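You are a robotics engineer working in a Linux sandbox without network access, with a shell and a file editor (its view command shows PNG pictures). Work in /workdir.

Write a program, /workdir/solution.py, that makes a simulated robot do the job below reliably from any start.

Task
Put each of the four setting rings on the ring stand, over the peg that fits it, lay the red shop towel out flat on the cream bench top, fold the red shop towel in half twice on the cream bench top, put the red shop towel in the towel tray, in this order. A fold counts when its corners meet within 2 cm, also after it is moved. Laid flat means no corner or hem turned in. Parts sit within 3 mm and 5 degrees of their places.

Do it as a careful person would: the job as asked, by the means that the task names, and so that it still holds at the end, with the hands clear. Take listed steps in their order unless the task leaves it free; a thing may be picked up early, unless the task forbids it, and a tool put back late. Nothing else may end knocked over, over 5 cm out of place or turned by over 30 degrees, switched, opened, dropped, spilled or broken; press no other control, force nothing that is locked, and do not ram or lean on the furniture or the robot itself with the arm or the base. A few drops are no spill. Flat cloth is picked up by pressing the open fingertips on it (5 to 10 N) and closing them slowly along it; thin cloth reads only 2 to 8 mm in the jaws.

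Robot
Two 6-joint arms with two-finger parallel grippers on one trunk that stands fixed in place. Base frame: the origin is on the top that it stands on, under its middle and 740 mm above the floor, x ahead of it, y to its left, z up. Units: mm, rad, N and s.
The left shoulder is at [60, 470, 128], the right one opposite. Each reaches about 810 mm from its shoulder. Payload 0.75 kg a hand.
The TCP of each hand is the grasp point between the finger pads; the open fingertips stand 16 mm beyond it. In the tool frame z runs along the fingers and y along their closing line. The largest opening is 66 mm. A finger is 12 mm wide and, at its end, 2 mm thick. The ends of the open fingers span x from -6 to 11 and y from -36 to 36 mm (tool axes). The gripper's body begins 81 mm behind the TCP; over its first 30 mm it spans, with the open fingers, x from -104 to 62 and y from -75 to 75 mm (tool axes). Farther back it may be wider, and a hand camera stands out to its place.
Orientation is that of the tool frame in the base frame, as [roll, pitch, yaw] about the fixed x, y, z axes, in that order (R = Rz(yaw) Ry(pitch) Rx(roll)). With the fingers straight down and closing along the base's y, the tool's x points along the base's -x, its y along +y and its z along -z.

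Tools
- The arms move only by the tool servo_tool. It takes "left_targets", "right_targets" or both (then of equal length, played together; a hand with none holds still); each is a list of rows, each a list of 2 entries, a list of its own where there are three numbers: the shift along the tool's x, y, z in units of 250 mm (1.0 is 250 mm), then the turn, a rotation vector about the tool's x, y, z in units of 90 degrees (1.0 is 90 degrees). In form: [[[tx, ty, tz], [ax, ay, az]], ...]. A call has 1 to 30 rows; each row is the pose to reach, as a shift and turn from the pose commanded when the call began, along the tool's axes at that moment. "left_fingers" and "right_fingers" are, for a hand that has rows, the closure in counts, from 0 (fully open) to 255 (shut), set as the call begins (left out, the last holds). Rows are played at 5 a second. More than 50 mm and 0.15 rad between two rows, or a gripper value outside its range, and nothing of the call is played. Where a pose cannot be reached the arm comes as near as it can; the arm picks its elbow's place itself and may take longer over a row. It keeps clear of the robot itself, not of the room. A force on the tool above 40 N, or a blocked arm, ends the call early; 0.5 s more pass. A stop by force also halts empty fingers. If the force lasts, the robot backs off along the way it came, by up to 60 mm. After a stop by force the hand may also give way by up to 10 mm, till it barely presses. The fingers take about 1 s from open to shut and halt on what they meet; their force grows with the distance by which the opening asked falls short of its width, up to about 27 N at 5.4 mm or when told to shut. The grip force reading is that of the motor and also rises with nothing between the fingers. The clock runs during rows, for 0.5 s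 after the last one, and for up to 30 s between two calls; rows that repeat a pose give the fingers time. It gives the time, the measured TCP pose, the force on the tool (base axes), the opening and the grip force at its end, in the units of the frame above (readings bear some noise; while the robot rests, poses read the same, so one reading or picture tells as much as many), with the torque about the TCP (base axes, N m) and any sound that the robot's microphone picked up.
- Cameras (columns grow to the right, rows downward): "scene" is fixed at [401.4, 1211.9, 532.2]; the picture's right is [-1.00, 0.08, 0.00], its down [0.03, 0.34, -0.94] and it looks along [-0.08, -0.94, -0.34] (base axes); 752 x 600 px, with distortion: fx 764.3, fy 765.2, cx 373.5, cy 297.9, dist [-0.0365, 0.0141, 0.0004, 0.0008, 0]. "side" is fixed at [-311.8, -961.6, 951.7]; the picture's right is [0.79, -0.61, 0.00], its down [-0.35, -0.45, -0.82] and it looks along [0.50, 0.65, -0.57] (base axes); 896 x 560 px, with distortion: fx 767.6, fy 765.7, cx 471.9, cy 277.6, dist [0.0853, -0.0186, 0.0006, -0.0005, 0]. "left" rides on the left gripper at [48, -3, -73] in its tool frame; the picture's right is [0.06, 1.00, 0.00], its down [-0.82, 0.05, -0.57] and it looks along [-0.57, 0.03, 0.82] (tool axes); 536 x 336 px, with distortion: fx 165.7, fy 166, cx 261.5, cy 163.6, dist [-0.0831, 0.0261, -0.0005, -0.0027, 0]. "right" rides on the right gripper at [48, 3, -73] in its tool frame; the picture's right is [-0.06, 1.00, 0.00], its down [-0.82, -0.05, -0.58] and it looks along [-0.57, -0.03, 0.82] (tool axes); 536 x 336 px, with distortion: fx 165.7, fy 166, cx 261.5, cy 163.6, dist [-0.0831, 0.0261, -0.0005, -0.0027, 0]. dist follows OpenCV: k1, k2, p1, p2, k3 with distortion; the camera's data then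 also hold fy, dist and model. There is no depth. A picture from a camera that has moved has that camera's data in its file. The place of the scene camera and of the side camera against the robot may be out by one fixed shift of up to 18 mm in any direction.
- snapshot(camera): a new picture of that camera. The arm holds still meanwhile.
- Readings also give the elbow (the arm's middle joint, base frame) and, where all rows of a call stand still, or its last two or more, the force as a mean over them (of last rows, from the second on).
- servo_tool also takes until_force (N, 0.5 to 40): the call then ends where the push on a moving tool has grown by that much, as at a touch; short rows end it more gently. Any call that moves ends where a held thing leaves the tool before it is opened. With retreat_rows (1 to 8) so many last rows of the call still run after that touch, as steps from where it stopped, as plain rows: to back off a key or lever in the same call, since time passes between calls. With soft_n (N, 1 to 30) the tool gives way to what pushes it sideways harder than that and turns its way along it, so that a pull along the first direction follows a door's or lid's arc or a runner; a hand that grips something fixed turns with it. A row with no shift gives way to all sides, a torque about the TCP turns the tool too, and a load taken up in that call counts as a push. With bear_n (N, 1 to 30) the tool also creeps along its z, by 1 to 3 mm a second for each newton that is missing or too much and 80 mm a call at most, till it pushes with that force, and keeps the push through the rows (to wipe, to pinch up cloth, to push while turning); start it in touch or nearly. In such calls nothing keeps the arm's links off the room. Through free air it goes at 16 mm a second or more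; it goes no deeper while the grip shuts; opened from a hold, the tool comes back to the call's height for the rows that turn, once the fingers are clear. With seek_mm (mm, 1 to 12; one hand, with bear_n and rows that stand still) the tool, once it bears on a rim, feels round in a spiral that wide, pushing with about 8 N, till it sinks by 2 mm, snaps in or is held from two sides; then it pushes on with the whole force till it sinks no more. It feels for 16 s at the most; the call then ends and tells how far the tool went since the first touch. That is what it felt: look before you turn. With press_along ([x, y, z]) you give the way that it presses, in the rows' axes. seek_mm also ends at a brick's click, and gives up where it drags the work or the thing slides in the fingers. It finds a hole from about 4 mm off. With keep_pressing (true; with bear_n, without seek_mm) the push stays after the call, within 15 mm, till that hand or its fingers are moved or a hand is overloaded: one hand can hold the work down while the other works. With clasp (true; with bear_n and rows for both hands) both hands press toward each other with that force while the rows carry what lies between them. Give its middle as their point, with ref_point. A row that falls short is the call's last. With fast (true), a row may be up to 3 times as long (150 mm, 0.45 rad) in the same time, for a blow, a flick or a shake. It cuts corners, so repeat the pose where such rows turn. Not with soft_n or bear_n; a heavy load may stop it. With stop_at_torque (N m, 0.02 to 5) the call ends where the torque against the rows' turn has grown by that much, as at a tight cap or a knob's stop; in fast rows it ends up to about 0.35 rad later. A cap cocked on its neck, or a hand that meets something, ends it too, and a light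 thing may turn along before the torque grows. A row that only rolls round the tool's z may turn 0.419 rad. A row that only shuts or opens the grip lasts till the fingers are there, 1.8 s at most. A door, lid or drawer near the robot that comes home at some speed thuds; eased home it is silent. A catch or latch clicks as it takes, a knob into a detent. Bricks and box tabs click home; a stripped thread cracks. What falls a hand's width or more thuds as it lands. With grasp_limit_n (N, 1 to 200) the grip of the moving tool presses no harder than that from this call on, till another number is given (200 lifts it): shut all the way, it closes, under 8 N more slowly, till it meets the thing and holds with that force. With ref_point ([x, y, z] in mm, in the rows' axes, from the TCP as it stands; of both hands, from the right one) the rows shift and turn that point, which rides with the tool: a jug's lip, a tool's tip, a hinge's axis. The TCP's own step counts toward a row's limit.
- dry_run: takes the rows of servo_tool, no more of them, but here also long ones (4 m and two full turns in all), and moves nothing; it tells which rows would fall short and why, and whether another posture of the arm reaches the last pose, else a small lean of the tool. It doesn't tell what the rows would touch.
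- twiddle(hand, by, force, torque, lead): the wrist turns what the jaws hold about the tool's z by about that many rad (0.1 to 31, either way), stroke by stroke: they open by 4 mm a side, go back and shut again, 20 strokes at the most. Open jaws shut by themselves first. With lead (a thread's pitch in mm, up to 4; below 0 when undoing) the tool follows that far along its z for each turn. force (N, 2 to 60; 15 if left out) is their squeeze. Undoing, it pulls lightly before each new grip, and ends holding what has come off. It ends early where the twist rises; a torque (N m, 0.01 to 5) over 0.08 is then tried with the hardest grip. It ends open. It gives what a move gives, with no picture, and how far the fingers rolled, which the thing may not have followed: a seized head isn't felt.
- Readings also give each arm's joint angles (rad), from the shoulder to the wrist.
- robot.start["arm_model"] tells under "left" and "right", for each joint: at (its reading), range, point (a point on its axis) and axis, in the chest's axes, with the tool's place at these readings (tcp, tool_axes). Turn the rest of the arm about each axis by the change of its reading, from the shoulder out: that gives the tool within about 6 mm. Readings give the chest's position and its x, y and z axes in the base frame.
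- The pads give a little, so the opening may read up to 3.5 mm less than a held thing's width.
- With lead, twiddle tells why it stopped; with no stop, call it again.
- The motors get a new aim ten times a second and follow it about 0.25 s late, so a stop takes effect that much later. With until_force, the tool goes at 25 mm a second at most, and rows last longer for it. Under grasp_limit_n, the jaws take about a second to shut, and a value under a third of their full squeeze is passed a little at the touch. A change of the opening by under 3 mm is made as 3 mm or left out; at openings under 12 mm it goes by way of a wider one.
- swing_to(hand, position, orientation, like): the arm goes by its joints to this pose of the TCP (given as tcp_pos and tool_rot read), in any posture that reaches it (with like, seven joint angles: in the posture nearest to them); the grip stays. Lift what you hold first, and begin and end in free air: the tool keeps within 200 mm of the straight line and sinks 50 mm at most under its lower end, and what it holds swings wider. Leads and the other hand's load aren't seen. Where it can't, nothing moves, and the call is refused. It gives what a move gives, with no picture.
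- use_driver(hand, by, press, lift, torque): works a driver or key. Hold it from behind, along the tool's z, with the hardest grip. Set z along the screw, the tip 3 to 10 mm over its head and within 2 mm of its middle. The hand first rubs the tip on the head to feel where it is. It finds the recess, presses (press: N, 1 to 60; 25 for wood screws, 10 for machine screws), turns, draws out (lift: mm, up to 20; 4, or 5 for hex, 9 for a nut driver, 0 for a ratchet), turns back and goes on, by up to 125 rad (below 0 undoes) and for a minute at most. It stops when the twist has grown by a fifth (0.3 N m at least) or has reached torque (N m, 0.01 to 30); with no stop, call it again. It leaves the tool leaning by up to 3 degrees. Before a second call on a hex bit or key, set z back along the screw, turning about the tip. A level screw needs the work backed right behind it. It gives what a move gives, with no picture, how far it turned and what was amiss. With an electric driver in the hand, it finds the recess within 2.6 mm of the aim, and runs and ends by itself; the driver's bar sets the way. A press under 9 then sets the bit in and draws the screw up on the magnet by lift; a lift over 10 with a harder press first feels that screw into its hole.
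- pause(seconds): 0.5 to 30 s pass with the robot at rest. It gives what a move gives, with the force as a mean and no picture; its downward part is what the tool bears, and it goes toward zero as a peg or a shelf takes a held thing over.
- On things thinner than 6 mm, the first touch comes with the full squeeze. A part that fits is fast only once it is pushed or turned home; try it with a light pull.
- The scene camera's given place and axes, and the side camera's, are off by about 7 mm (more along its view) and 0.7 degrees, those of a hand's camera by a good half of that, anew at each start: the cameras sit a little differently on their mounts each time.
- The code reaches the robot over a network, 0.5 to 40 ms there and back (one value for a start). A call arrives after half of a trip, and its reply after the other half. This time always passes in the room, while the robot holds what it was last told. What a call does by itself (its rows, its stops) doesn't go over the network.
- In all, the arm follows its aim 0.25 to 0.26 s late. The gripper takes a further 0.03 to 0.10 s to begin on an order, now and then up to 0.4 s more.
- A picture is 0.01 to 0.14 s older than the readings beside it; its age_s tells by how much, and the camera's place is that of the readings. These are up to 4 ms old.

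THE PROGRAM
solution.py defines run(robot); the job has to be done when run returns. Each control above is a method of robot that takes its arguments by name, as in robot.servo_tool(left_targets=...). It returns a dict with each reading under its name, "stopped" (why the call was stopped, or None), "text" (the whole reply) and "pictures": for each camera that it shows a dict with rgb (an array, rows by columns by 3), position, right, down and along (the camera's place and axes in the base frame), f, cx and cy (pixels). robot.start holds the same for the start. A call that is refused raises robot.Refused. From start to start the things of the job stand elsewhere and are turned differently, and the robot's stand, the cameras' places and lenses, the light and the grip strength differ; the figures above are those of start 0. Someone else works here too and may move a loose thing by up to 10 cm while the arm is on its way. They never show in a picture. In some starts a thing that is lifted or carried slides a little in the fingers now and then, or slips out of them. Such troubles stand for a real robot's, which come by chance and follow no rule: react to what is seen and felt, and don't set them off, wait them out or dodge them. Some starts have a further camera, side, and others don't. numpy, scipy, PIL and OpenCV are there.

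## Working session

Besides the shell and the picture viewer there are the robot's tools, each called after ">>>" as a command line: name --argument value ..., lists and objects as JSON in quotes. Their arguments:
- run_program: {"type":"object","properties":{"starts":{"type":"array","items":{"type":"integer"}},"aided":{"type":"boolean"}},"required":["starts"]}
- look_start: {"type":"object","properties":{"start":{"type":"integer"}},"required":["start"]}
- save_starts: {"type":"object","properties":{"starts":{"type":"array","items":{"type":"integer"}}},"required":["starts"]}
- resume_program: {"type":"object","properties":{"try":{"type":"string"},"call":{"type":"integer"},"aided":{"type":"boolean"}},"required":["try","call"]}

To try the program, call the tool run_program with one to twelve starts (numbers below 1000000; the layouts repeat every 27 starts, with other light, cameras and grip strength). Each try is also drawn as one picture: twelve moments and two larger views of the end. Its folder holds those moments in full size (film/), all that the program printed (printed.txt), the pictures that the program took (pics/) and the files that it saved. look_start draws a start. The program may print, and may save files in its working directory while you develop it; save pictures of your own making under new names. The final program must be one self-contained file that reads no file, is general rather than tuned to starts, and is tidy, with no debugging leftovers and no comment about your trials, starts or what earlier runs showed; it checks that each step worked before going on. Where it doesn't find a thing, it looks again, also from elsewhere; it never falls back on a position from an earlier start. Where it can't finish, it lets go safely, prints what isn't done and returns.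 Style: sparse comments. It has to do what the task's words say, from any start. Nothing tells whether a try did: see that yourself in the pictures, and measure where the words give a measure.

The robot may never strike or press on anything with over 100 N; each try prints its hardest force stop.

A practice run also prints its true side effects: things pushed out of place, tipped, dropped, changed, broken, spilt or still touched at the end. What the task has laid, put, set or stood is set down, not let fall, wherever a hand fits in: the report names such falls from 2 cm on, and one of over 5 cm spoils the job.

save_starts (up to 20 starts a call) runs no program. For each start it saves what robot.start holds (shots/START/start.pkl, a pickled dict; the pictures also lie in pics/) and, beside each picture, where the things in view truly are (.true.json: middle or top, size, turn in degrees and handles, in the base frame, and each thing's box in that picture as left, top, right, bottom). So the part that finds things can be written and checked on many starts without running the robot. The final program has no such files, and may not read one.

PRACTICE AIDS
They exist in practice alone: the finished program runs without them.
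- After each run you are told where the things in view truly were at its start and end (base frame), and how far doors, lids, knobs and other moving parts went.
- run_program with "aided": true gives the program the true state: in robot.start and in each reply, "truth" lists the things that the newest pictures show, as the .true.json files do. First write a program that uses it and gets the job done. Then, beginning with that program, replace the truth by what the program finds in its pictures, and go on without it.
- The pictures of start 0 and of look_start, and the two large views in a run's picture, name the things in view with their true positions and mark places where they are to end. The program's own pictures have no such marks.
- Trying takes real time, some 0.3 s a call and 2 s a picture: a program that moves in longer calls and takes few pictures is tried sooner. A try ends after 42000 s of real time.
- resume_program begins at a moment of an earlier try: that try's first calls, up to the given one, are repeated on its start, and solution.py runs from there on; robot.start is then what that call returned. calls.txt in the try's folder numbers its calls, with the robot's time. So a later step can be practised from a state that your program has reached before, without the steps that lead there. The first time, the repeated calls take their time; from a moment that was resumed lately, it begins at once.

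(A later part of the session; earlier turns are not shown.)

View /tmp/m.png

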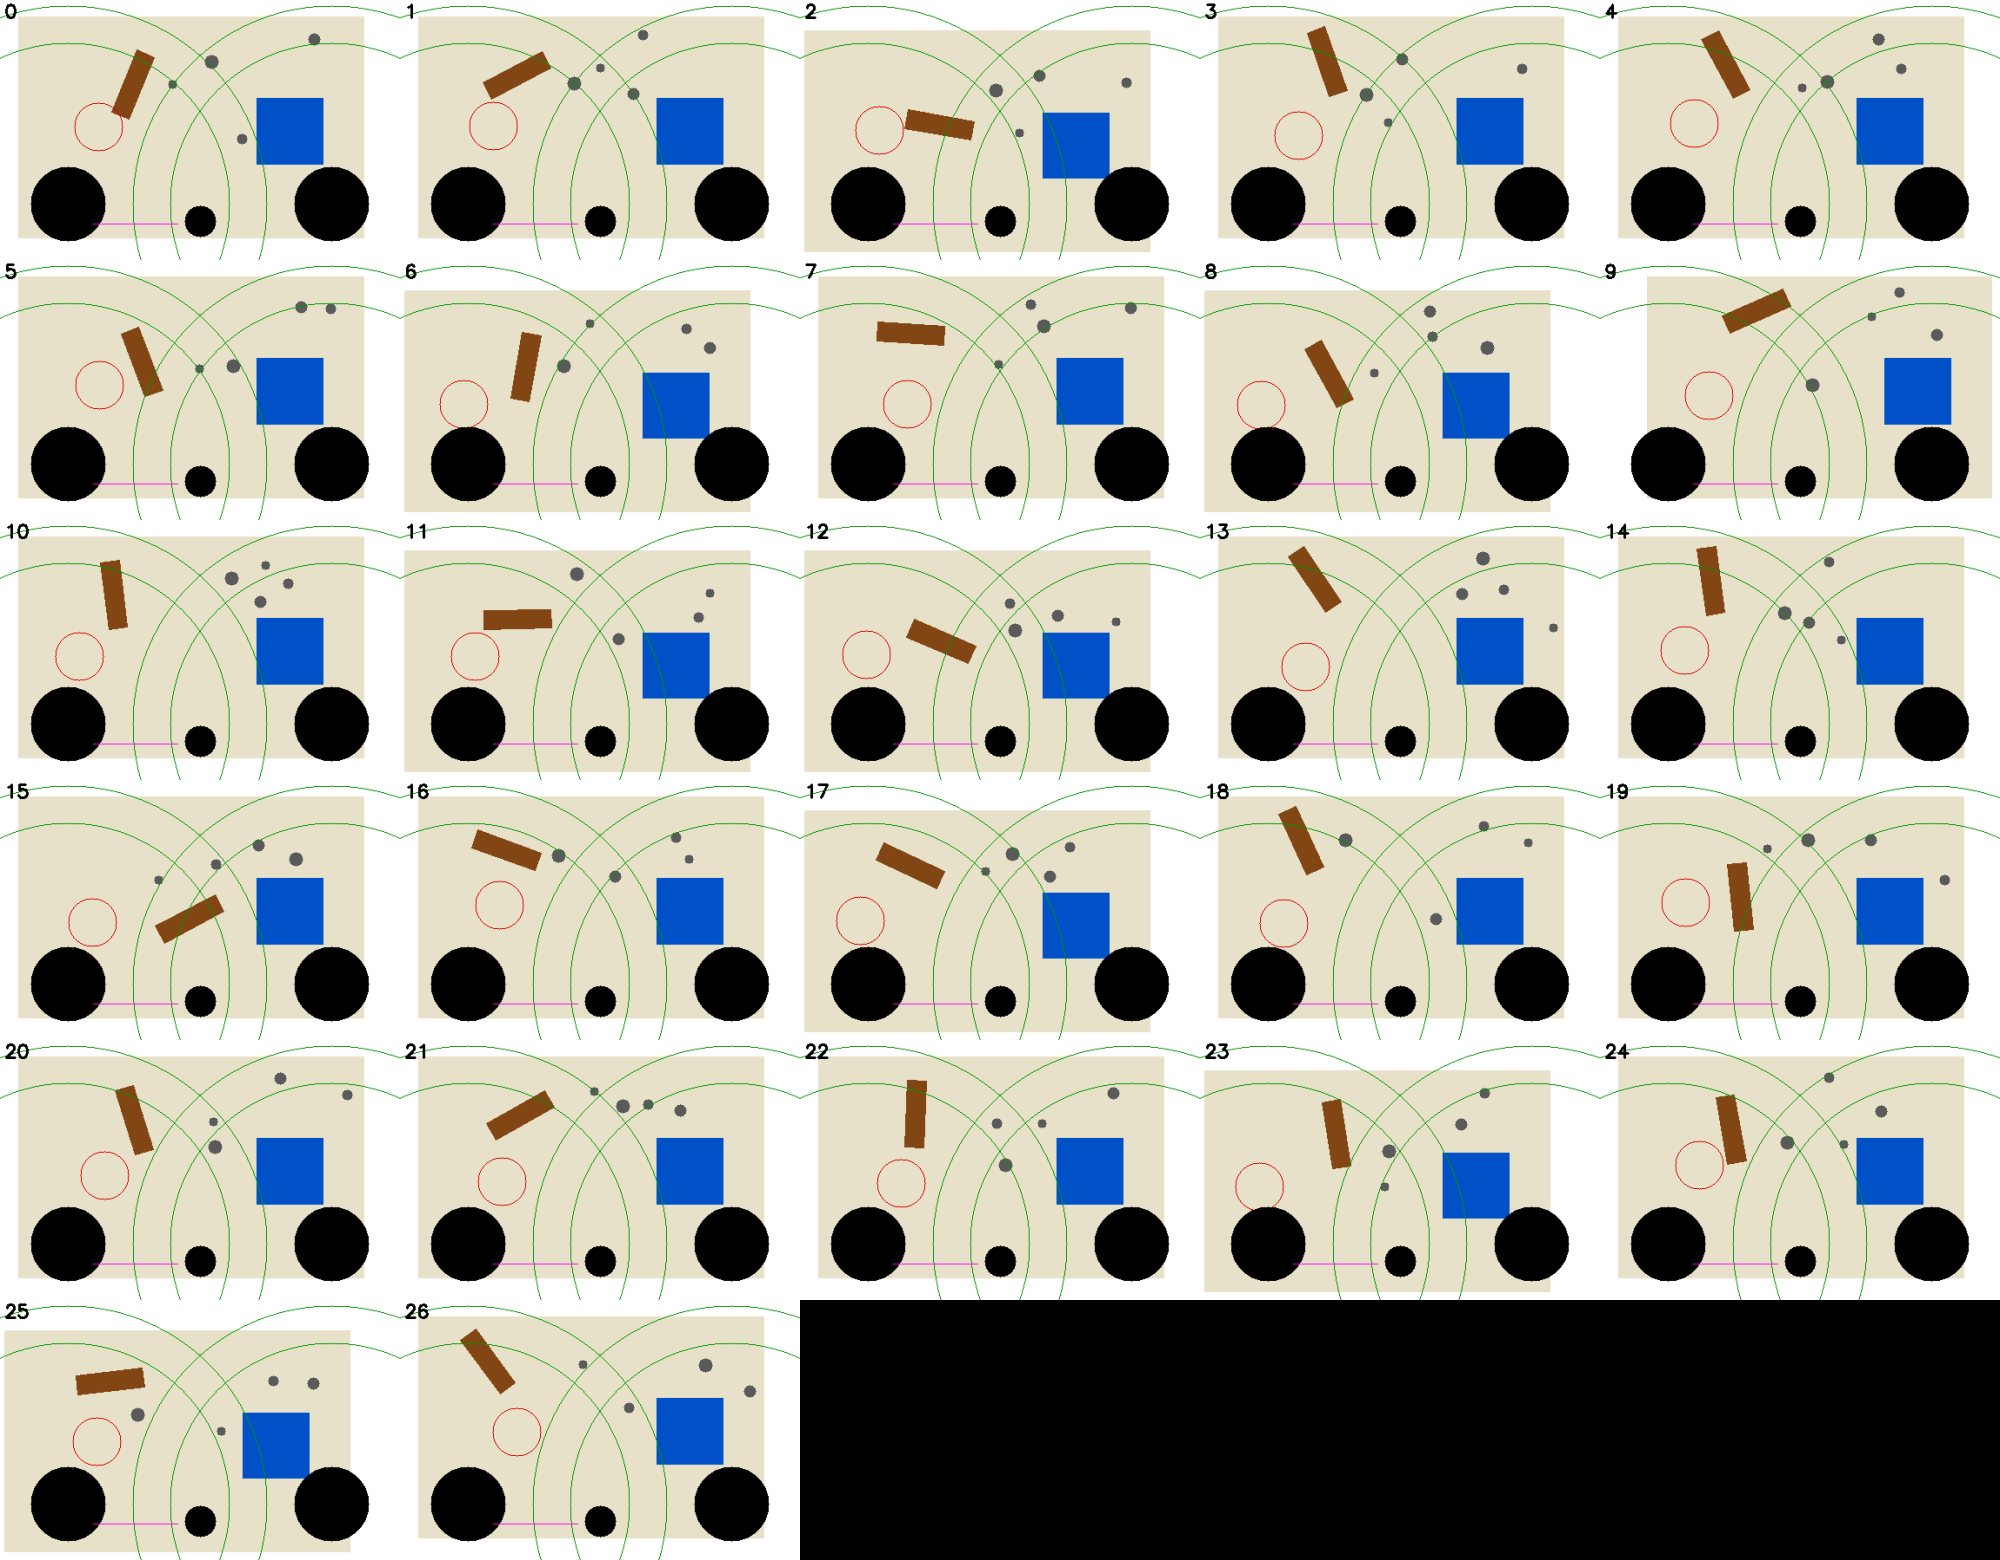

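View /tmp/m2.png

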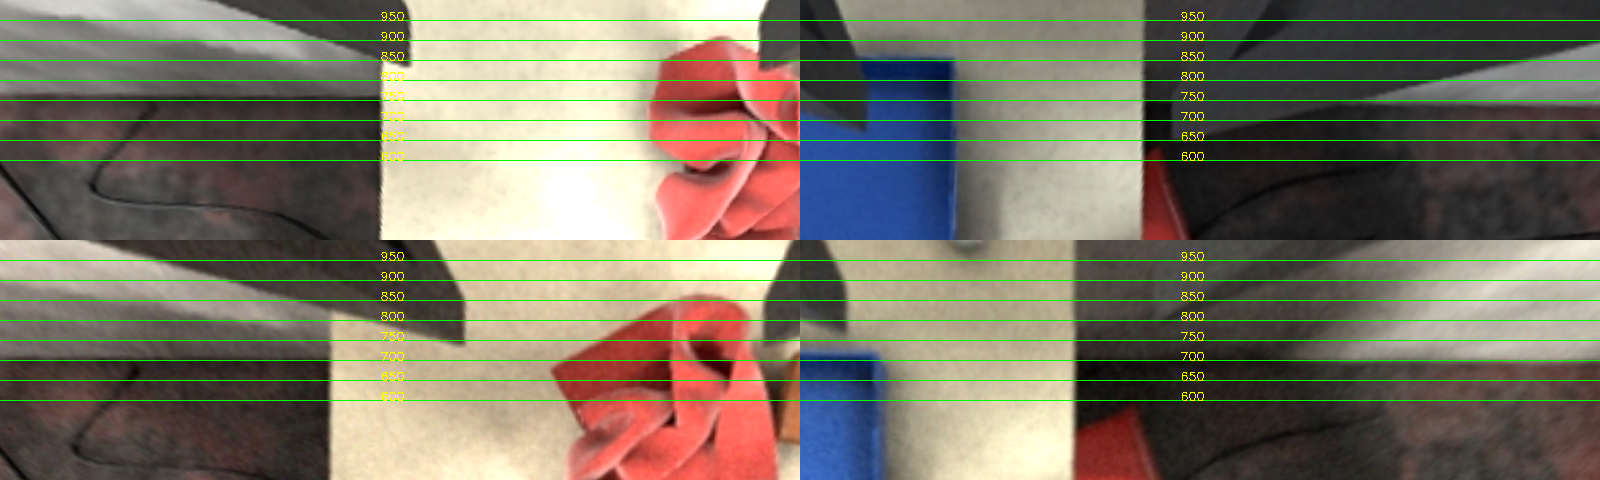

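```bash
cd /workdir; ls; ls dev src runs; ls runs/005_start0 runs/005_start0/pics | head -60; cat src/a_core.py
```

```text
dev
pics
runs
shots
solution.py
src
start0
dev:
__pycache__
build.py
dbg.py
fit.py
fit2.py
lay.py
layouts.py
lib.py
mont.py
off.py
play.py
play2.py
sfm.py
sol.py
t1.py
t2.py
t3.py
vis.py
x_cal.py
x_set.py

runs:
003_start0
004_start0
004_start18
004_start2
004_start7
005_start0
005_start1
005_start10
005_start15
005_start2
005_start3
005_start4
005_start5
005_start6
005_start7
005_start8
005_start9
006_start0

src:
a_core.py
b_calib.py
runs/005_start0:
calib.pkl
calls.txt
film
film.png
pics
printed.txt
solution.py
views.pkl

runs/005_start0/pics:
000_left.json
000_left.png
000_right.json
000_right.png
000_scene.json
000_scene.png
000_side.json
000_side.png
008_left.json
008_left.png
011_left.json
011_left.png
015_left.json
015_left.png
018_left.json
018_left.png
022_left.json
022_left.png
025_left.json
025_left.png
029_left.json
029_left.png
033_left.json
033_left.png
037_left.json
037_left.png
040_left.json
040_left.png
045_right.json
045_right.png
048_right.json
048_right.png
052_right.json
052_right.png
055_right.json
055_right.png
059_right.json
059_right.png
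062_right.json
062_right.png
066_right.json
066_right.png
070_right.json
070_right.png
074_right.json
074_right.png
077_right.json
077_right.png
089_left.json
"""Rings onto their pegs, then spread, fold and stow the shop towel."""
import itertools

import cv2
import numpy as np
from scipy.optimize import least_squares
from scipy.spatial.transform import Rotation

cv2.setNumThreads(1)

HANDS = ("left", "right")
JOINTS = [0, 1, 3, 4, 5, 6]
UP = np.array([0.0, 0.0, 1.0])
OPEN = 66.0
TIP = 16.0


class Trouble(Exception):
    """A step did not work out."""


# ---------------------------------------------------------------- geometry

def rot(v):
    return cv2.Rodrigues(np.asarray(v, float))[0]


def rot_y(a):
    c, s = np.cos(a), np.sin(a)
    return np.array([[c, 0, s], [0, 1, 0], [-s, 0, c]])


def rot_z(a):
    c, s = np.cos(a), np.sin(a)
    return np.array([[c, -s, 0], [s, c, 0], [0, 0, 1]])


def turn_of(R):
    return Rotation.from_matrix(R).as_rotvec()


def pose(p, R):
    T = np.eye(4)
    T[:3, :3], T[:3, 3] = R, p
    return T


def invert(T):
    return pose(-T[:3, :3].T @ T[:3, 3], T[:3, :3].T)


def carry(T, points):
    return np.asarray(points, float) @ T[:3, :3].T + T[:3, 3]


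def shifted(T, d):
    return pose(T[:3, 3] + d, T[:3, :3])


def blend(A, B, t):
    R = A[:3, :3] @ rot(t * turn_of(A[:3, :3].T @ B[:3, :3]))
    return pose(A[:3, 3] + t * (B[:3, 3] - A[:3, 3]), R)


def gap(A, B):
    """Distance and angle between two poses."""
    c = (np.sum(A[:3, :3] * B[:3, :3]) - 1) / 2
    return norm(A[:3, 3] - B[:3, 3]), np.arccos(np.clip(c, -1, 1))


def norm(v):
    return np.linalg.norm(v, axis=-1)


def unit(v):
    v = np.asarray(v, float)
    return v / np.maximum(norm(v), 1e-9)[..., None]


def way(a):
    return np.stack([np.cos(a), np.sin(a)], -1)


def bearing(v):
    return np.arctan2(v[..., 1], v[..., 0])


def wrap(a):
    return (a + np.pi) % (2 * np.pi) - np.pi


def at(xy, z):
    xy = np.asarray(xy, float)[..., :2]
    return np.concatenate([xy, np.broadcast_to(z, xy.shape[:-1])[..., None]], -1)


def attitude(heading, lean=0.0, toward=None):
    """Fingers down, camera facing `heading`, fingers leaning by `lean` to `toward`."""
    toward = heading if toward is None else toward
    return rot_z(toward) @ rot_y(-lean) @ rot_z(heading - toward) @ np.diag([-1.0, 1.0, -1.0])


# ---------------------------------------------------------------- arms

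class Arm:
    """Kinematics of one arm, its calibration and what it was last told."""

    def __init__(self, name, start):
        model = start["arm_model"][name]
        points = np.array(model["point"])[JOINTS]
        q = np.array(model["at"])[JOINTS]
        self.name = name
        self.limits = np.array(model["range"])[JOINTS]
        self.sign = np.sign(model["axis"][0][2])
        self.shoulder = points[1] + start["chest position"]
        self.upper = (rot_z(self.sign * q[0]) @ rot_y(q[1])).T @ (points[2] - points[1]) * [1, 0, 1]
        self.fore = norm(points[4] - points[2])
        self.hand = norm(np.array(model["tcp"]) - points[4])
        self.offset = np.zeros(6)
        self.mount_given = None
        self.mount_error = np.eye(4)
        self.read(start)
        self.forget_command()

    def read(self, reply):
        R = Rotation.from_euler("xyz", reply[self.name + "_tool_rot"]).as_matrix()
        self.reading = pose(reply[self.name + "_tcp_pos"], R)
        self.q = self.joints(self.reading)
        self.force = np.array(reply.get(self.name + "_mean force", reply[self.name + "_contact_force"]))
        self.width = reply[self.name + "_gripper_width"]

    def forget_command(self):
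        self.command = self.q - (self.play(self.q, 1) + self.play(self.q, -1)) / 2
        self.in_step = False

    def tool(self, q):
        base = rot_z(self.sign * q[0])
        elbow = base @ rot_y(q[1] + q[2])
        R = elbow @ rot_z(self.sign * q[3]) @ rot_y(q[4]) @ rot_z(self.sign * q[5])
        p = self.shoulder + base @ rot_y(q[1]) @ self.upper + elbow[:, 2] * self.fore + R[:, 2] * self.hand
        return pose(p, R)

    def joints(self, T):
        w = T[:3, 3] - self.hand * T[:3, 2] - self.shoulder
        a, b, d = norm(self.upper), self.fore, norm(w)
        crank = np.arctan2(self.upper[0], self.upper[2])
        bend = np.arccos(np.clip((d * d - a * a - b * b) / (2 * a * b), -1, 1))
        slope = np.arctan2(np.hypot(w[0], w[1]), w[2]) - np.arctan2(b * np.sin(bend), a + b * np.cos(bend))
        swing = np.arctan2(w[1], w[0])
        R = (rot_z(swing) @ rot_y(slope + bend)).T @ T[:3, :3]
        roll, pitch = np.arctan2(R[1, 2], R[0, 2]), np.arccos(np.clip(R[2, 2], -1, 1))
        spin = np.arctan2(R[2, 1], -R[2, 0])
        return np.array([self.sign * swing, slope - crank, bend + crank, self.sign * roll, pitch, self.sign * spin])

    def reaches(self, T, stretch=586.0):
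        if not 170 < norm(T[:3, 3] - self.hand * T[:3, 2] - self.shoulder) < stretch:
            return False
        q = self.joints(T)
        inside = np.all(q > self.limits[:, 0] + 0.1) and np.all(q < self.limits[:, 1] - [0.1, 0.05, 0.1, 0.1, 0.1, 0.15])
        return bool(inside and q[4] > 0.3 and abs(q[3]) < 1.9)

    def play(self, q, direction):
        """How far each joint stays off its command after moving that way."""
        out = norm((rot_y(q[1]) @ self.upper + rot_y(q[1] + q[2])[:, 2] * self.fore)[:1])
        rising = np.array([-3.0, 2.0, -1.0, -3.0, -4.0, -4.0])
        falling = np.array([3.0, 0.085 * out, 16.0, 3.0, 4.0, 4.0])
        return np.where(np.asarray(direction) > 0, rising, falling) / 1000

    @property
    def true(self):
        return self.tool(self.q + self.offset)

    @property
    def mount(self):
        return self.mount_given @ self.mount_error

    def outward(self, p):
        return bearing(np.asarray(p, float)[:2] - self.shoulder[:2])

    def span(self, p):
        return norm(np.asarray(p, float)[..., :2] - self.shoulder[:2])


class Rig:
    """Moves and pictures, all in calibrated poses."""

    def __init__(self, robot):
        self.robot = robot
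        self.arms = {h: Arm(h, robot.start) for h in HANDS}
        self.stopped = None
        for h, arm in self.arms.items():
            arm.mount_given = invert(arm.reading) @ View(robot.start["pictures"][h]).T

    def call(self, tool, **arguments):
        reply = getattr(self.robot, tool)(**arguments)
        for arm in self.arms.values():
            arm.read(reply)
        self.stopped = reply["stopped"]
        return reply

    def pause(self, seconds=0.5):
        self.call("pause", seconds=seconds)

    def look(self, hand):
        view = View(self.robot.snapshot(camera=hand)["pictures"][hand])
        view.arm = arm = self.arms[hand]
        view.q = arm.joints(view.T @ invert(arm.mount_given))
        view.width = arm.width
        view.place()
        dbg_view(view)  #DBG
        return view

    def send(self, paths, widths=None, **options):
        """Play joint commands as rows; False if the robot ended the call early."""
        rows = max(len(p) for p in paths.values())
        paths = {h: list(p) + [p[-1]] * (rows - len(p)) for h, p in paths.items()}
        for first in range(0, rows, 30):
            arguments = dict(options)
            for h, path in paths.items():
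                arm = self.arms[h]
                back = invert(arm.tool(arm.command))
                steps = [back @ arm.tool(q) for q in path[first:first + 30]]
                arguments[h + "_targets"] = [
                    [(D[:3, 3] / 250).tolist(), (turn_of(D[:3, :3]) / (np.pi / 2)).tolist()] for D in steps]
                if widths and h in widths:
                    arguments[h + "_fingers"] = int(round(255 * (1 - np.clip(widths[h] / OPEN, 0, 1))))
            self.call("servo_tool", **arguments)
            for h, path in paths.items():
                self.arms[h].command = path[first:first + 30][-1]
            if self.stopped:
                dbg('STOPPED', self.stopped)  #DBG
                for h in paths:
                    self.arms[h].forget_command()
                return False
        return True

    def follow(self, paths, rest=1, **options):
        """Follow true joint paths, leading each joint by its play."""
        commands = {}
        for h, path in paths.items():
            arm = self.arms[h]
            last, lag, commands[h] = arm.q, arm.q - arm.command, []
            for q in path:
                q = q - arm.offset
                step = q - last
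                room = np.minimum(4 * np.abs(step), 0.02)
                lag = lag + np.clip(arm.play(q, step) - lag, -room, room)
                commands[h].append(q - lag)
                last = q
            commands[h] += commands[h][-1:] * rest
        return self.send(self.within_row_limits(commands), **options)

    def within_row_limits(self, commands):
        rows = max(len(p) for p in commands.values())
        paths = {h: [self.arms[h].command] + p + p[-1:] * (rows - len(p)) for h, p in commands.items()}
        out = {h: [] for h in paths}
        for k in range(rows):
            gaps = [gap(self.arms[h].tool(p[k]), self.arms[h].tool(p[k + 1])) for h, p in paths.items()]
            n = int(max(max(d / 47, a / 0.14) for d, a in gaps)) + 1
            for h, p in paths.items():
                out[h] += [p[k] + (p[k + 1] - p[k]) * (i + 1) / n for i in range(n)]
        return out

    def move(self, goals, step=30.0, **options):
        """Straight moves through one pose or a list of poses a hand, the hands in time."""
        goals = {h: [self.arms[h].true] + (g if isinstance(g, list) else [g]) for h, g in goals.items()}
        paths = {h: [] for h in goals}
        for k in range(len(next(iter(goals.values()))) - 1):
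            gaps = [gap(g[k], g[k + 1]) for g in goals.values()]
            n = int(max(max(d / step, a / 0.11) for d, a in gaps)) + 1
            for h, g in goals.items():
                paths[h] += [self.arms[h].joints(blend(g[k], g[k + 1], (i + 1) / n)) for i in range(n)]
        return self.follow(paths, **options)

    def travel(self, goals, floor=0.0, step=42.0, **options):
        """Go by the joints, rising to `floor` first and coming down from it last."""
        routes = {}
        for h, goal in goals.items():
            arm = self.arms[h]
            routes[h] = [arm.true, self.raised(arm, arm.true, floor), self.raised(arm, goal, floor), goal]
        if not all(self.arms[h].in_step for h in goals):
            self.move({h: r[1] for h, r in routes.items()})
            for h in goals:
                if not self.arms[h].in_step:
                    self.get_in_step(h)
                routes[h][0] = routes[h][1] = self.arms[h].true
        paths = {h: [] for h in goals}
        for k in range(3):
            ends = {h: [self.arms[h].joints(T) for T in r[k:k + 2]] for h, r in routes.items()}
            size = max(max(gap(r[k], r[k + 1])[0] / step, np.abs(ends[h][1] - ends[h][0]).max() / 0.125)
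                       for h, r in routes.items())
            n = int(np.ceil(size - 0.05))
            for h, (a, b) in ends.items():
                for i in range(n):
                    t = (i + 1) / n
                    on_line = self.arms[h].joints(blend(routes[h][k], routes[h][k + 1], t))
                    paths[h].append(a + (b - a) * t if k == 1 else on_line)
        if not next(iter(paths.values())):
            paths = {h: [self.arms[h].joints(goal)] for h, goal in goals.items()}
        return self.follow(paths, **options)

    @staticmethod
    def raised(arm, T, z):
        """The pose lifted to height z, drawn toward the shoulder as far as reach demands."""
        if T[2, 3] >= z:
            return T
        T = pose(at(T[:3, 3], z), T[:3, :3])
        for _ in range(40):
            if norm(T[:3, 3] - arm.hand * T[:3, 2] - arm.shoulder) < 590:
                break
            T = shifted(T, -5 * at(way(arm.outward(T[:3, 3])), 0))
        return T

    def get_in_step(self, hand):
        """Rows count from the commanded pose, which only an absolute move makes known."""
        arm = self.arms[hand]
        T = arm.tool(arm.command)
        try:
            self.call("swing_to", hand=hand, position=T[:3, 3].tolist(),
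                      orientation=Rotation.from_matrix(T[:3, :3]).as_euler("xyz").tolist(),
                      like=np.insert(arm.command, 2, 0.0).tolist())
            arm.in_step = not self.stopped
        except self.robot.Refused as e:
            dbg('swing refused', e)  #DBG
            pass

    def settle(self, goals, within=0.6, tries=6):
        """Creep up on poses in free air, joint by joint, despite their play."""
        for _ in range(tries):
            commands = {}
            for h, goal in goals.items():
                arm = self.arms[h]
                d, a = gap(arm.true, goal)
                if d < within and a < 0.012 * max(1.0, within):
                    continue
                miss = arm.joints(goal) - arm.offset - arm.q
                lag, edge = arm.q - arm.command, arm.play(arm.q, miss)
                lead = np.where(miss > 0, np.minimum(lag, edge + 0.002), np.maximum(lag, edge - 0.002))
                lever = np.array([450, 450, 380, 200, 200, 60])
                q = np.where(np.abs(miss) * lever > 0.3 * within, arm.q + miss - lead, arm.command)
                commands[h] = [(arm.command + q) / 2, q, q]
            if not commands:
                return True
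            if not self.send(self.within_row_limits(commands)):
                return False
        return all(gap(self.arms[h].true, goal)[0] < 2 * within for h, goal in goals.items())

    def grip(self, widths, rows=5, **options):
        return self.send({h: [self.arms[h].command] * rows for h in widths}, widths, **options)


# ---------------------------------------------------------------- pictures

class View:
    """One picture with its camera."""

    def __init__(self, picture):
        self.rgb = np.ascontiguousarray(picture["rgb"])
        self.K = np.array([[picture["f"], 0, picture["cx"]],
                           [0, picture.get("fy", picture["f"]), picture["cy"]], [0, 0, 1.0]])
        self.dist = np.array(picture.get("dist", np.zeros(5)), float)
        u, _, v = np.linalg.svd(np.array([picture["right"], picture["down"], picture["along"]], float).T)
        self.T = pose(picture["position"], u @ v)
        self.arm = self.q = self.width = self.tool = self.bench = None

    def place(self):
        self.tool = self.arm.tool(self.q + self.arm.offset)
        self.T = self.tool @ self.arm.mount

    @property
    def eye(self):
        return self.T[:3, 3]

    def project(self, points):
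        c = (np.asarray(points, np.float32) - self.eye.astype(np.float32)) @ self.T[:3, :3].astype(np.float32)
        z = np.maximum(c[..., 2], 1e-3)
        x, y = c[..., 0] / z, c[..., 1] / z
        lost = (x * x + y * y > 6) | (z < 1)
        x, y = np.where(lost, 0, x), np.where(lost, 0, y)
        r = x * x + y * y
        k1, k2, p1, p2, k3 = self.dist.tolist()
        g = 1 + r * (k1 + r * (k2 + r * k3))
        u = (x * g + 2 * p1 * x * y + p2 * (r + 2 * x * x)) * float(self.K[0, 0]) + float(self.K[0, 2])
        v = (y * g + p1 * (r + 2 * y * y) + 2 * p2 * x * y) * float(self.K[1, 1]) + float(self.K[1, 2])
        return np.stack([np.where(lost, -999, u), np.where(lost, -999, v)], -1)

    def rays(self, pixels):
        pixels = np.asarray(pixels, float)
        n = cv2.undistortPointsIter(pixels.reshape(-1, 1, 2), self.K, self.dist, None, None, (3, 20, 1e-6))
        return at(n.reshape(pixels.shape), 1.0) @ self.T[:3, :3].T

    def hit(self, pixels, z=0.0):
        d = self.rays(pixels)
        return self.eye + d * ((z - self.eye[2]) / np.minimum(d[..., 2], -1e-3))[..., None]

    def sample(self, image, points, outside=0):
        uv = self.project(points)
        flat = uv if uv.ndim == 3 else uv.reshape(1, -1, 2)
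        out = cv2.remap(image, flat, None, cv2.INTER_LINEAR, borderValue=(outside,) * 4)
        return out.reshape(uv.shape[:-1] + image.shape[2:])

    def grain(self, points):
        """Size on the bench of one pixel, in mm."""
        depth = np.abs((points - self.eye) @ self.T[:3, 2])
        return depth / self.K[0, 0] * np.sqrt(depth / self.eye[2])

    def tones(self, blur=0.7):
        """Log brightness, redness and blueness against the bench's own colour."""
        log = np.log(cv2.GaussianBlur(self.rgb.astype(np.float32), (0, 0), blur) + 6)
        tone = np.stack([log.mean(2), log[..., 0] - log[..., 1], log[..., 2] - log[..., 1]], -1)
        if self.bench is None:
            t = tone[::4, ::4].reshape(-1, 3)
            h, w = tone.shape[:2]
            p = self.hit(np.stack(np.meshgrid(np.arange(0, w, 4), np.arange(0, h, 4)), -1).reshape(-1, 2))
            pale = (np.abs(t[:, 1]) < 0.25) & (np.abs(t[:, 2] + 0.15) < 0.35) & (t[:, 0] > np.log(60))
            near = pale & (p[:, 0] > 0) & (p[:, 0] < 660) & (np.abs(p[:, 1]) < 530)
            chosen = t[near] if near.sum() > 100 else t[pale] if pale.any() else t
            self.bench = np.median(chosen, 0)
        return tone - self.bench


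class Grid:
    """A regular raster over the bench; rows run along x and columns along y."""

    def __init__(self, low, high, cell):
        self.low, self.cell = np.array(low, float), cell
        axes = [np.arange(a, b, cell, dtype=np.float32) for a, b in zip(low, high)]
        self.xy = np.stack(np.meshgrid(*axes, indexing="ij"), -1)
        self.shape = self.xy.shape[:2]

    def points(self, z=0.0):
        return at(self.xy, z).astype(np.float32)

    def place(self, index):
        return self.low + np.asarray(index, float) * self.cell

    def value(self, image, xy, outside=0):
        index = ((np.asarray(xy)[..., 1::-1] - self.low[::-1]) / self.cell).astype(np.float32)
        flat = index if index.ndim == 3 else index.reshape(1, -1, 2)
        out = cv2.remap(np.asarray(image, np.float32), flat, None, cv2.INTER_LINEAR, borderValue=(outside,) * 4)
        return out.reshape(index.shape[:-1] + image.shape[2:])

    def polygon(self, corners):
        mask = np.zeros(self.shape, np.uint8)
        index = (np.asarray(corners)[:, 1::-1] - self.low[::-1]) / self.cell
        return cv2.fillPoly(mask, [np.round(index * 16).astype(np.int32)], 1, shift=4) > 0


def blur(image, sigma):
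    return cv2.GaussianBlur(np.asarray(image, np.float32), (0, 0), sigma)


def grow(mask, radius):
    """Dilate, or erode for a negative radius."""
    disc = cv2.getStructuringElement(cv2.MORPH_ELLIPSE, (2 * abs(radius) + 1,) * 2)
    return (cv2.dilate if radius > 0 else cv2.erode)(mask.astype(np.uint8), disc) > 0


def largest(mask):
    n, labels, stats, _ = cv2.connectedComponentsWithStats(mask.astype(np.uint8))
    return labels == 1 + np.argmax(stats[1:, cv2.CC_STAT_AREA]) if n > 1 else mask
```

```bash
cd /workdir; cat src/b_calib.py; cat dev/dbg.py; cat dev/x_cal.py; cat dev/off.py; cat dev/build.py; cat dev/mont.py; cat dev/t3.py
```

```text
# ---------------------------------------------------------------- self-calibration

# TCP (y as for the left arm), heading, lean and the way of the lean
SURVEY = [((330, 500, 270), 0.0, 0.0, 0.0), ((490, 440, 250), -0.1, 0.2, -0.1),
          ((470, 200, 260), 0.0, 0.25, -0.5), ((400, 60, 220), 0.2, 0.35, -0.9),
          ((300, 40, 240), -1.0, 0.2, -1.0), ((260, 150, 320), -1.1, -0.2, -1.1),
          ((230, 120, 170), -2.3, 0.0, 0.0), ((330, 130, 150), -0.6, 0.35, -2.0),
          ((340, 200, 190), 1.0, 0.2, 0.8), ((250, 260, 280), 0.0, -0.1, 0.0)]


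def speckle(view, grid):
    """The bench's fine pattern as seen from above, and where it is seen."""
    tone = view.tones(1.2)
    light = tone[..., 0]
    slope = np.hypot(cv2.Sobel(light, cv2.CV_32F, 1, 0), cv2.Sobel(light, cv2.CV_32F, 0, 1)) / 8
    bare = (norm(tone[..., 1:]) < 0.09) & (light > -0.75) & (slope < 0.022) & (view.rgb.max(2) < 252)
    points = grid.points()
    layers = np.dstack([blur(np.log(view.rgb.mean(2) + 5), 0.6), grow(bare, -2)]).astype(np.float32)
    top = view.sample(layers, points)
    seen = ((top[..., 1] > 0.99) & (view.grain(points) < 4)).astype(np.float32)

    def mean(image, sigma):
        return blur(image * seen, sigma) / (blur(seen, sigma) + 1e-6)

    band = (mean(top[..., 0], 1.0) - mean(top[..., 0], 3.5)) * seen
    return np.clip(band / (np.sqrt(mean(band * band, 7)) + 1e-3), -2.5, 2.5), seen


def match_speckle(first, second, search, half=16, stride=18):
    """Raster indices of patches of one top view and of their matches in another."""
    (a, seen_a), (b, seen_b) = first, second
    shared = cv2.blur(seen_a * seen_b, (2 * half + 1,) * 2)
    r = half + search
    found = []
    for i, j in np.argwhere(shared[r:-r:stride, r:-r:stride] > 0.65) * stride + r:
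        patch = a[i - half:i + half + 1, j - half:j + half + 1]
        score = cv2.matchTemplate(b[i - r:i + r + 1, j - r:j + r + 1], patch, cv2.TM_CCORR) / patch.size
        _, best, _, (x, y) = cv2.minMaxLoc(score)
        if best < 0.3 or not (0 < x < 2 * search and 0 < y < 2 * search):
            continue
        dy, dx = [0.5 * (p - n) / (p - 2 * best + n - 1e-9)
                  for p, n in (score[[y - 1, y + 1], x], score[y, [x - 1, x + 1]])]
        score[max(0, y - 3):y + 4, max(0, x - 3):x + 4] = 0
        if score.max() < 0.8 * best:
            found.append([[i, j], [i + y + dy - search, j + x + dx - search]])
    return np.array(found).reshape(-1, 2, 2)


def calibrate(arms, views):
    """Fit joint offsets and camera mounts so that all views agree on the bench's pattern."""
    grid = Grid((0, -680), (740, 680), 2.0)
    spread = np.tile([0.04] * 6 + [6.0] * 3 + [0.005] * 3, 2)

    def adopt(x):
        for arm, p in zip(arms.values(), (x * spread).reshape(2, 12)):
            arm.offset, arm.mount_error = p[:6], pose(p[6:9], rot(p[9:]))
        for view in views:
            view.place()

    def misfit(x):
        adopt(x)
        T = np.array([view.T for view in views])
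        A, B = T[pairs[:, 0]], T[pairs[:, 1]]
        d = np.einsum("nij,nj->ni", A[:, :3, :3], rays[:, 0])
        p = A[:, :3, 3] - d * (A[:, 2, 3] / d[:, 2])[:, None]
        c = np.einsum("nji,nj->ni", B[:, :3, :3], p - B[:, :3, 3])
        return (c[:, :2] / c[:, 2:] - rays[:, 1, :2]) * views[0].K[0, 0]

    x = np.zeros(24)
    adopt(x)
    for search, scales in ((28, (12, 5, 2)), (14, (4, 1.5)), (4, (1.0, 0.6))):
        tops = [speckle(view, grid) for view in views]
        pairs, rays = [], []
        for i, j in itertools.combinations(range(len(views)), 2):
            for ends in at(grid.place(match_speckle(tops[i], tops[j], search)), 0):
                c = np.array([carry(invert(views[k].T), p) for k, p in zip((i, j), ends)])
                pairs.append((i, j))
                rays.append(c / c[:, 2:])
        if len(pairs) < 40:
            return False
        pairs, rays = np.array(pairs), np.array(rays)
        for scale in scales:
            for _ in range(2):
                weight = 1 / np.hypot(scale, norm(misfit(x)))[:, None]
                x = least_squares(lambda p: np.r_[(misfit(p) * weight).ravel(), 2 * p], x, max_nfev=3).x
        error = norm(misfit(x))
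        dbg('calib', search, len(error), 'median', np.median(error), 'good', np.mean(error < 1.2))  #DBG
    across = np.array([views[i].arm is not views[j].arm for i, j in pairs])
    dbg('across', np.sum(across & (error < 1.2)), (x * spread).reshape(2, 12) * ([1000] * 6 + [1] * 3 + [1000] * 3))  #DBG
    return np.sum(error < 1.2) > 200 and np.sum(across & (error < 1.2)) > 25


def rest_pose(arm):
    return pose(arm.shoulder * [1, 1, 0] + [260, 0, 280], attitude(0.0))


def survey(rig, rise=0.0):
    """Pictures of the whole bench from both hands, one arm at a time."""
    views = []
    rig.travel({h: rest_pose(arm) for h, arm in rig.arms.items()}, floor=200)
    for hand, arm in rig.arms.items():
        side = np.sign(arm.shoulder[1])
        mounts, taken = [], []
        for (x, y, z), heading, lean, toward in SURVEY:
            goal = pose([x, side * y, z + rise], attitude(side * heading, lean, side * toward))
            rig.travel({hand: goal}, rest=0)
            rig.pause()
            taken.append(rig.look(hand))
            mounts.append(invert(arm.reading) @ arm.tool(taken[-1].q))
        rig.travel({hand: rest_pose(arm)}, rest=0)
        # the mount as given, freed from the readings' noise
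        drift = pose(np.median([T[:3, 3] for T in mounts], 0), rot(np.median([turn_of(T[:3, :3]) for T in mounts], 0)))
        arm.mount_given = drift @ arm.mount_given
        for view in taken:
            view.q = arm.joints(arm.tool(view.q) @ invert(drift))
            view.place()
        views += taken
    return views


import sys, os, pickle, time, cv2, numpy as np
np.set_printoptions(precision=2,suppress=True,linewidth=220)
STATE={'robot':None,'n':0,'truth':None,'t':0,'views':0}
def _f(a):
    if isinstance(a,(float,np.floating)): return '%.2f'%a
    return str(a)
def dbg(*a):
    with open('log.txt','a') as f: print('[%d %.0fs]'%(STATE['n'],STATE['t']),*[_f(x) for x in a],file=f)
def truth(name=None):
    T=STATE.setdefault('things',{})
    return T if name is None else T.get(name)
def _note(r):
    if 'time' in r: STATE['t']=r['time']
    for t in r.get('truth') or []:
        STATE.setdefault('things',{})[t['name']+('_top' if 'top' in t else '')]=t
class Spy:
    def __init__(s,robot): s.r=robot; s.start=robot.start; s.Refused=robot.Refused; _note(robot.start); STATE['robot']=s
    def __getattr__(s,n):
        def f(**k):
            r=getattr(s.r,n)(**k); STATE['n']+=1; _note(r); STATE['last']=r; return r
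        return f
def dbg_view(v):
    v.call=STATE['n']; v.truth=dict(truth())
    d=dict(call=v.call,hand=v.arm.name,q=v.q,T=v.T,tool=v.tool,K=v.K,dist=v.dist,width=v.width,truth=v.truth,t=STATE['t'])
    with open('views.pkl','ab') as f: pickle.dump(d,f)
def save(name,obj): pickle.dump(obj,open(name+'.pkl','wb'))
def show(name,img):
    img=np.asarray(img)
    if img.dtype!=np.uint8: img=np.clip(img*255,0,255).astype(np.uint8)
    cv2.imwrite('%04d_%s.png'%(STATE['n'],name),img[...,::-1] if img.ndim==3 else img)
def snap(*cams):
    for c in cams: STATE['robot'].snapshot(camera=c)
def run(robot):
    robot=Spy(robot); rig=Rig(robot)
    views=survey(rig); t=time.process_time()
    print(calibrate(rig.arms,views), time.process_time()-t)
    save('calib',dict(start={k:v for k,v in robot.start.items() if k!='pictures'},arms={h:dict(a.__dict__) for h,a in rig.arms.items()},q=[(v.call,v.arm.name,v.q) for v in views],n=STATE['n']))
    T=truth()
    def close(h,p,z,lean,spin):
        a=rig.arms[h]; o=a.outward(p); lean=max(lean,(a.span(p)-540)/230); R=attitude(o+spin,lean,o)
        g=pose(at(p,8)-R[:,2]*z,R)
        if not a.reaches(g): dbg('no reach'); return
        rig.travel({h:g},floor=140); e=gap(a.true,g)[0]; n=STATE['n']; ok=rig.settle({h:g}); dbg('settle',e,ok,STATE['n']-n,gap(a.true,g)[0]); rig.look(h)
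    for n in ('tiny','small','middle','large'):
        p=np.array(T[n+' setting ring']['centre']); h='left' if p[1]>0 else 'right'
        close(h,p,70,0,0); rig.travel({h:rest_pose(rig.arms[h])},floor=140)
    p=np.array(T['ring stand']['centre'])
    close('left',p,140,0,0); close('left',p,120,0,1.0); close('left',p,120,0,-1.0)
from sol import *
import json
from mont import mont
class FakeArm:
    def __init__(s,n): s.name=n
def load_views(run,calls=None,recal=True):
    run='/workdir/runs/'+run if not run.startswith('/') else run
    out=[]; f=open(run+'/views.pkl','rb'); arms=None
    if os.path.exists(run+'/calib.pkl') and recal:
        c=pickle.load(open(run+'/calib.pkl','rb')); arms={}
        for h,d in c['arms'].items(): a=Arm.__new__(Arm); a.__dict__.update(d); arms[h]=a
        qs={k:q for k,h,q in c['q']}
    while True:
        try: d=pickle.load(f)
        except EOFError: break
        if calls is not None and d['call'] not in calls: continue
        v=View.__new__(View); im=cv2.imread('%s/pics/%03d_%s.png'%(run,d['call'],d['hand']))
        if im is None: continue
        v.rgb=np.ascontiguousarray(im[...,::-1]); v.K=d['K']; v.dist=d['dist']; v.T=d['T']; v.tool=d['tool']; v.q=d['q']; v.width=d['width']; v.bench=None; v.call=d['call']; v.truth=d['truth']
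        v.arm=arms[d['hand']] if arms else FakeArm(d['hand'])
        if arms and v.call in qs: v.q=qs[v.call]; v.place()
        out.append(v)
    return out
def crop(v,p,half=40,k=6,lines=(),img=None):
    u=np.round(v.project(p)).astype(int); im=cv2.copyMakeBorder(v.rgb[...,::-1] if img is None else img,400,400,400,400,0)
    u=np.clip(u,-200,700)
    o=cv2.resize(im[u[1]-half+400:u[1]+half+400,u[0]-half+400:u[0]+half+400],None,fx=k,fy=k,interpolation=cv2.INTER_CUBIC)
    for P in lines:
        for x in (v.project(P)-u+half+0.5)*k-0.5:
            if np.abs(x).max()<5000: cv2.circle(o,(int(round(x[0])),int(round(x[1]))),1,(0,255,0),-1)
    return o
def circ(c,r,z,n=24): return at(np.array(c)[:2]+r*way(np.arange(n)*2*np.pi/n),z)
import sys,glob,re
final='--final' in sys.argv
extra=[a for a in sys.argv[1:] if not a.startswith('--')]
src=''.join(open(f).read() for f in sorted(glob.glob('/workdir/src/[a-y]_*.py')))
if final:
    src=''.join(l for l in src.splitlines(True) if '#DBG' not in l)
    src=src.rstrip()+'\n'
else:
    src=src.replace('import itertools\n',"import sys; sys.path.insert(0,'/workdir/dev')\nfrom dbg import *\nimport itertools\n",1)
    open('/workdir/dev/sol.py','w').write(src)
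    for e in extra: src+='\n'+open(e).read()
open('/workdir/solution.py','w').write(src)
import sys, cv2, numpy as np
def mont(files, out, cols, w=None):
    ims=[cv2.imread(f) if isinstance(f,str) else f for f in files]
    ims=[i for i in ims if i is not None]
    if w is None: w=ims[0].shape[1]
    h=int(w*ims[0].shape[0]/ims[0].shape[1])
    ims=[cv2.resize(i,(w,h),interpolation=cv2.INTER_AREA if i.shape[1]>w else cv2.INTER_CUBIC) for i in ims]
    while len(ims)%cols: ims.append(np.zeros_like(ims[0]))
    cv2.imwrite(out,np.vstack([np.hstack(ims[i:i+cols]) for i in range(0,len(ims),cols)]))
if __name__=='__main__':
    mont(sys.argv[4:],sys.argv[1],int(sys.argv[2]),int(sys.argv[3]))
from off import *
ims=[]
for run in ('005_start0','005_start2','005_start6'):
    V=load_views(run)[20:]; T=V[0].truth
    for v,n,b in zip(V,('tiny','small','middle','large'),(8,14,20,28)):
        t=T[n+' setting ring']; c=t['centre']; ims.append(crop(v,c,40,6,[circ(c,t['size'][0]/2,16),circ(c,b/2,16,12)]))
mont(ims,'/tmp/m.png',4)
ims=[]
for run in ('005_start0','005_start2'):
    V=load_views(run)[24:]; t=V[0].truth['ring stand']
    for v in V[:3]:
        a=np.radians(t['yaw']); S=pose(at(t['centre'],0),rot_z(a))
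        ims.append(crop(v,t['centre'],105,3,[carry(S,[[x,y,z] for x in (-120,120) for y in (-34,34) for z in (0,20)]+[[x,0,42] for x in (-90,-30,30,90)])]))
mont(ims,'/tmp/m2.png',3)
```

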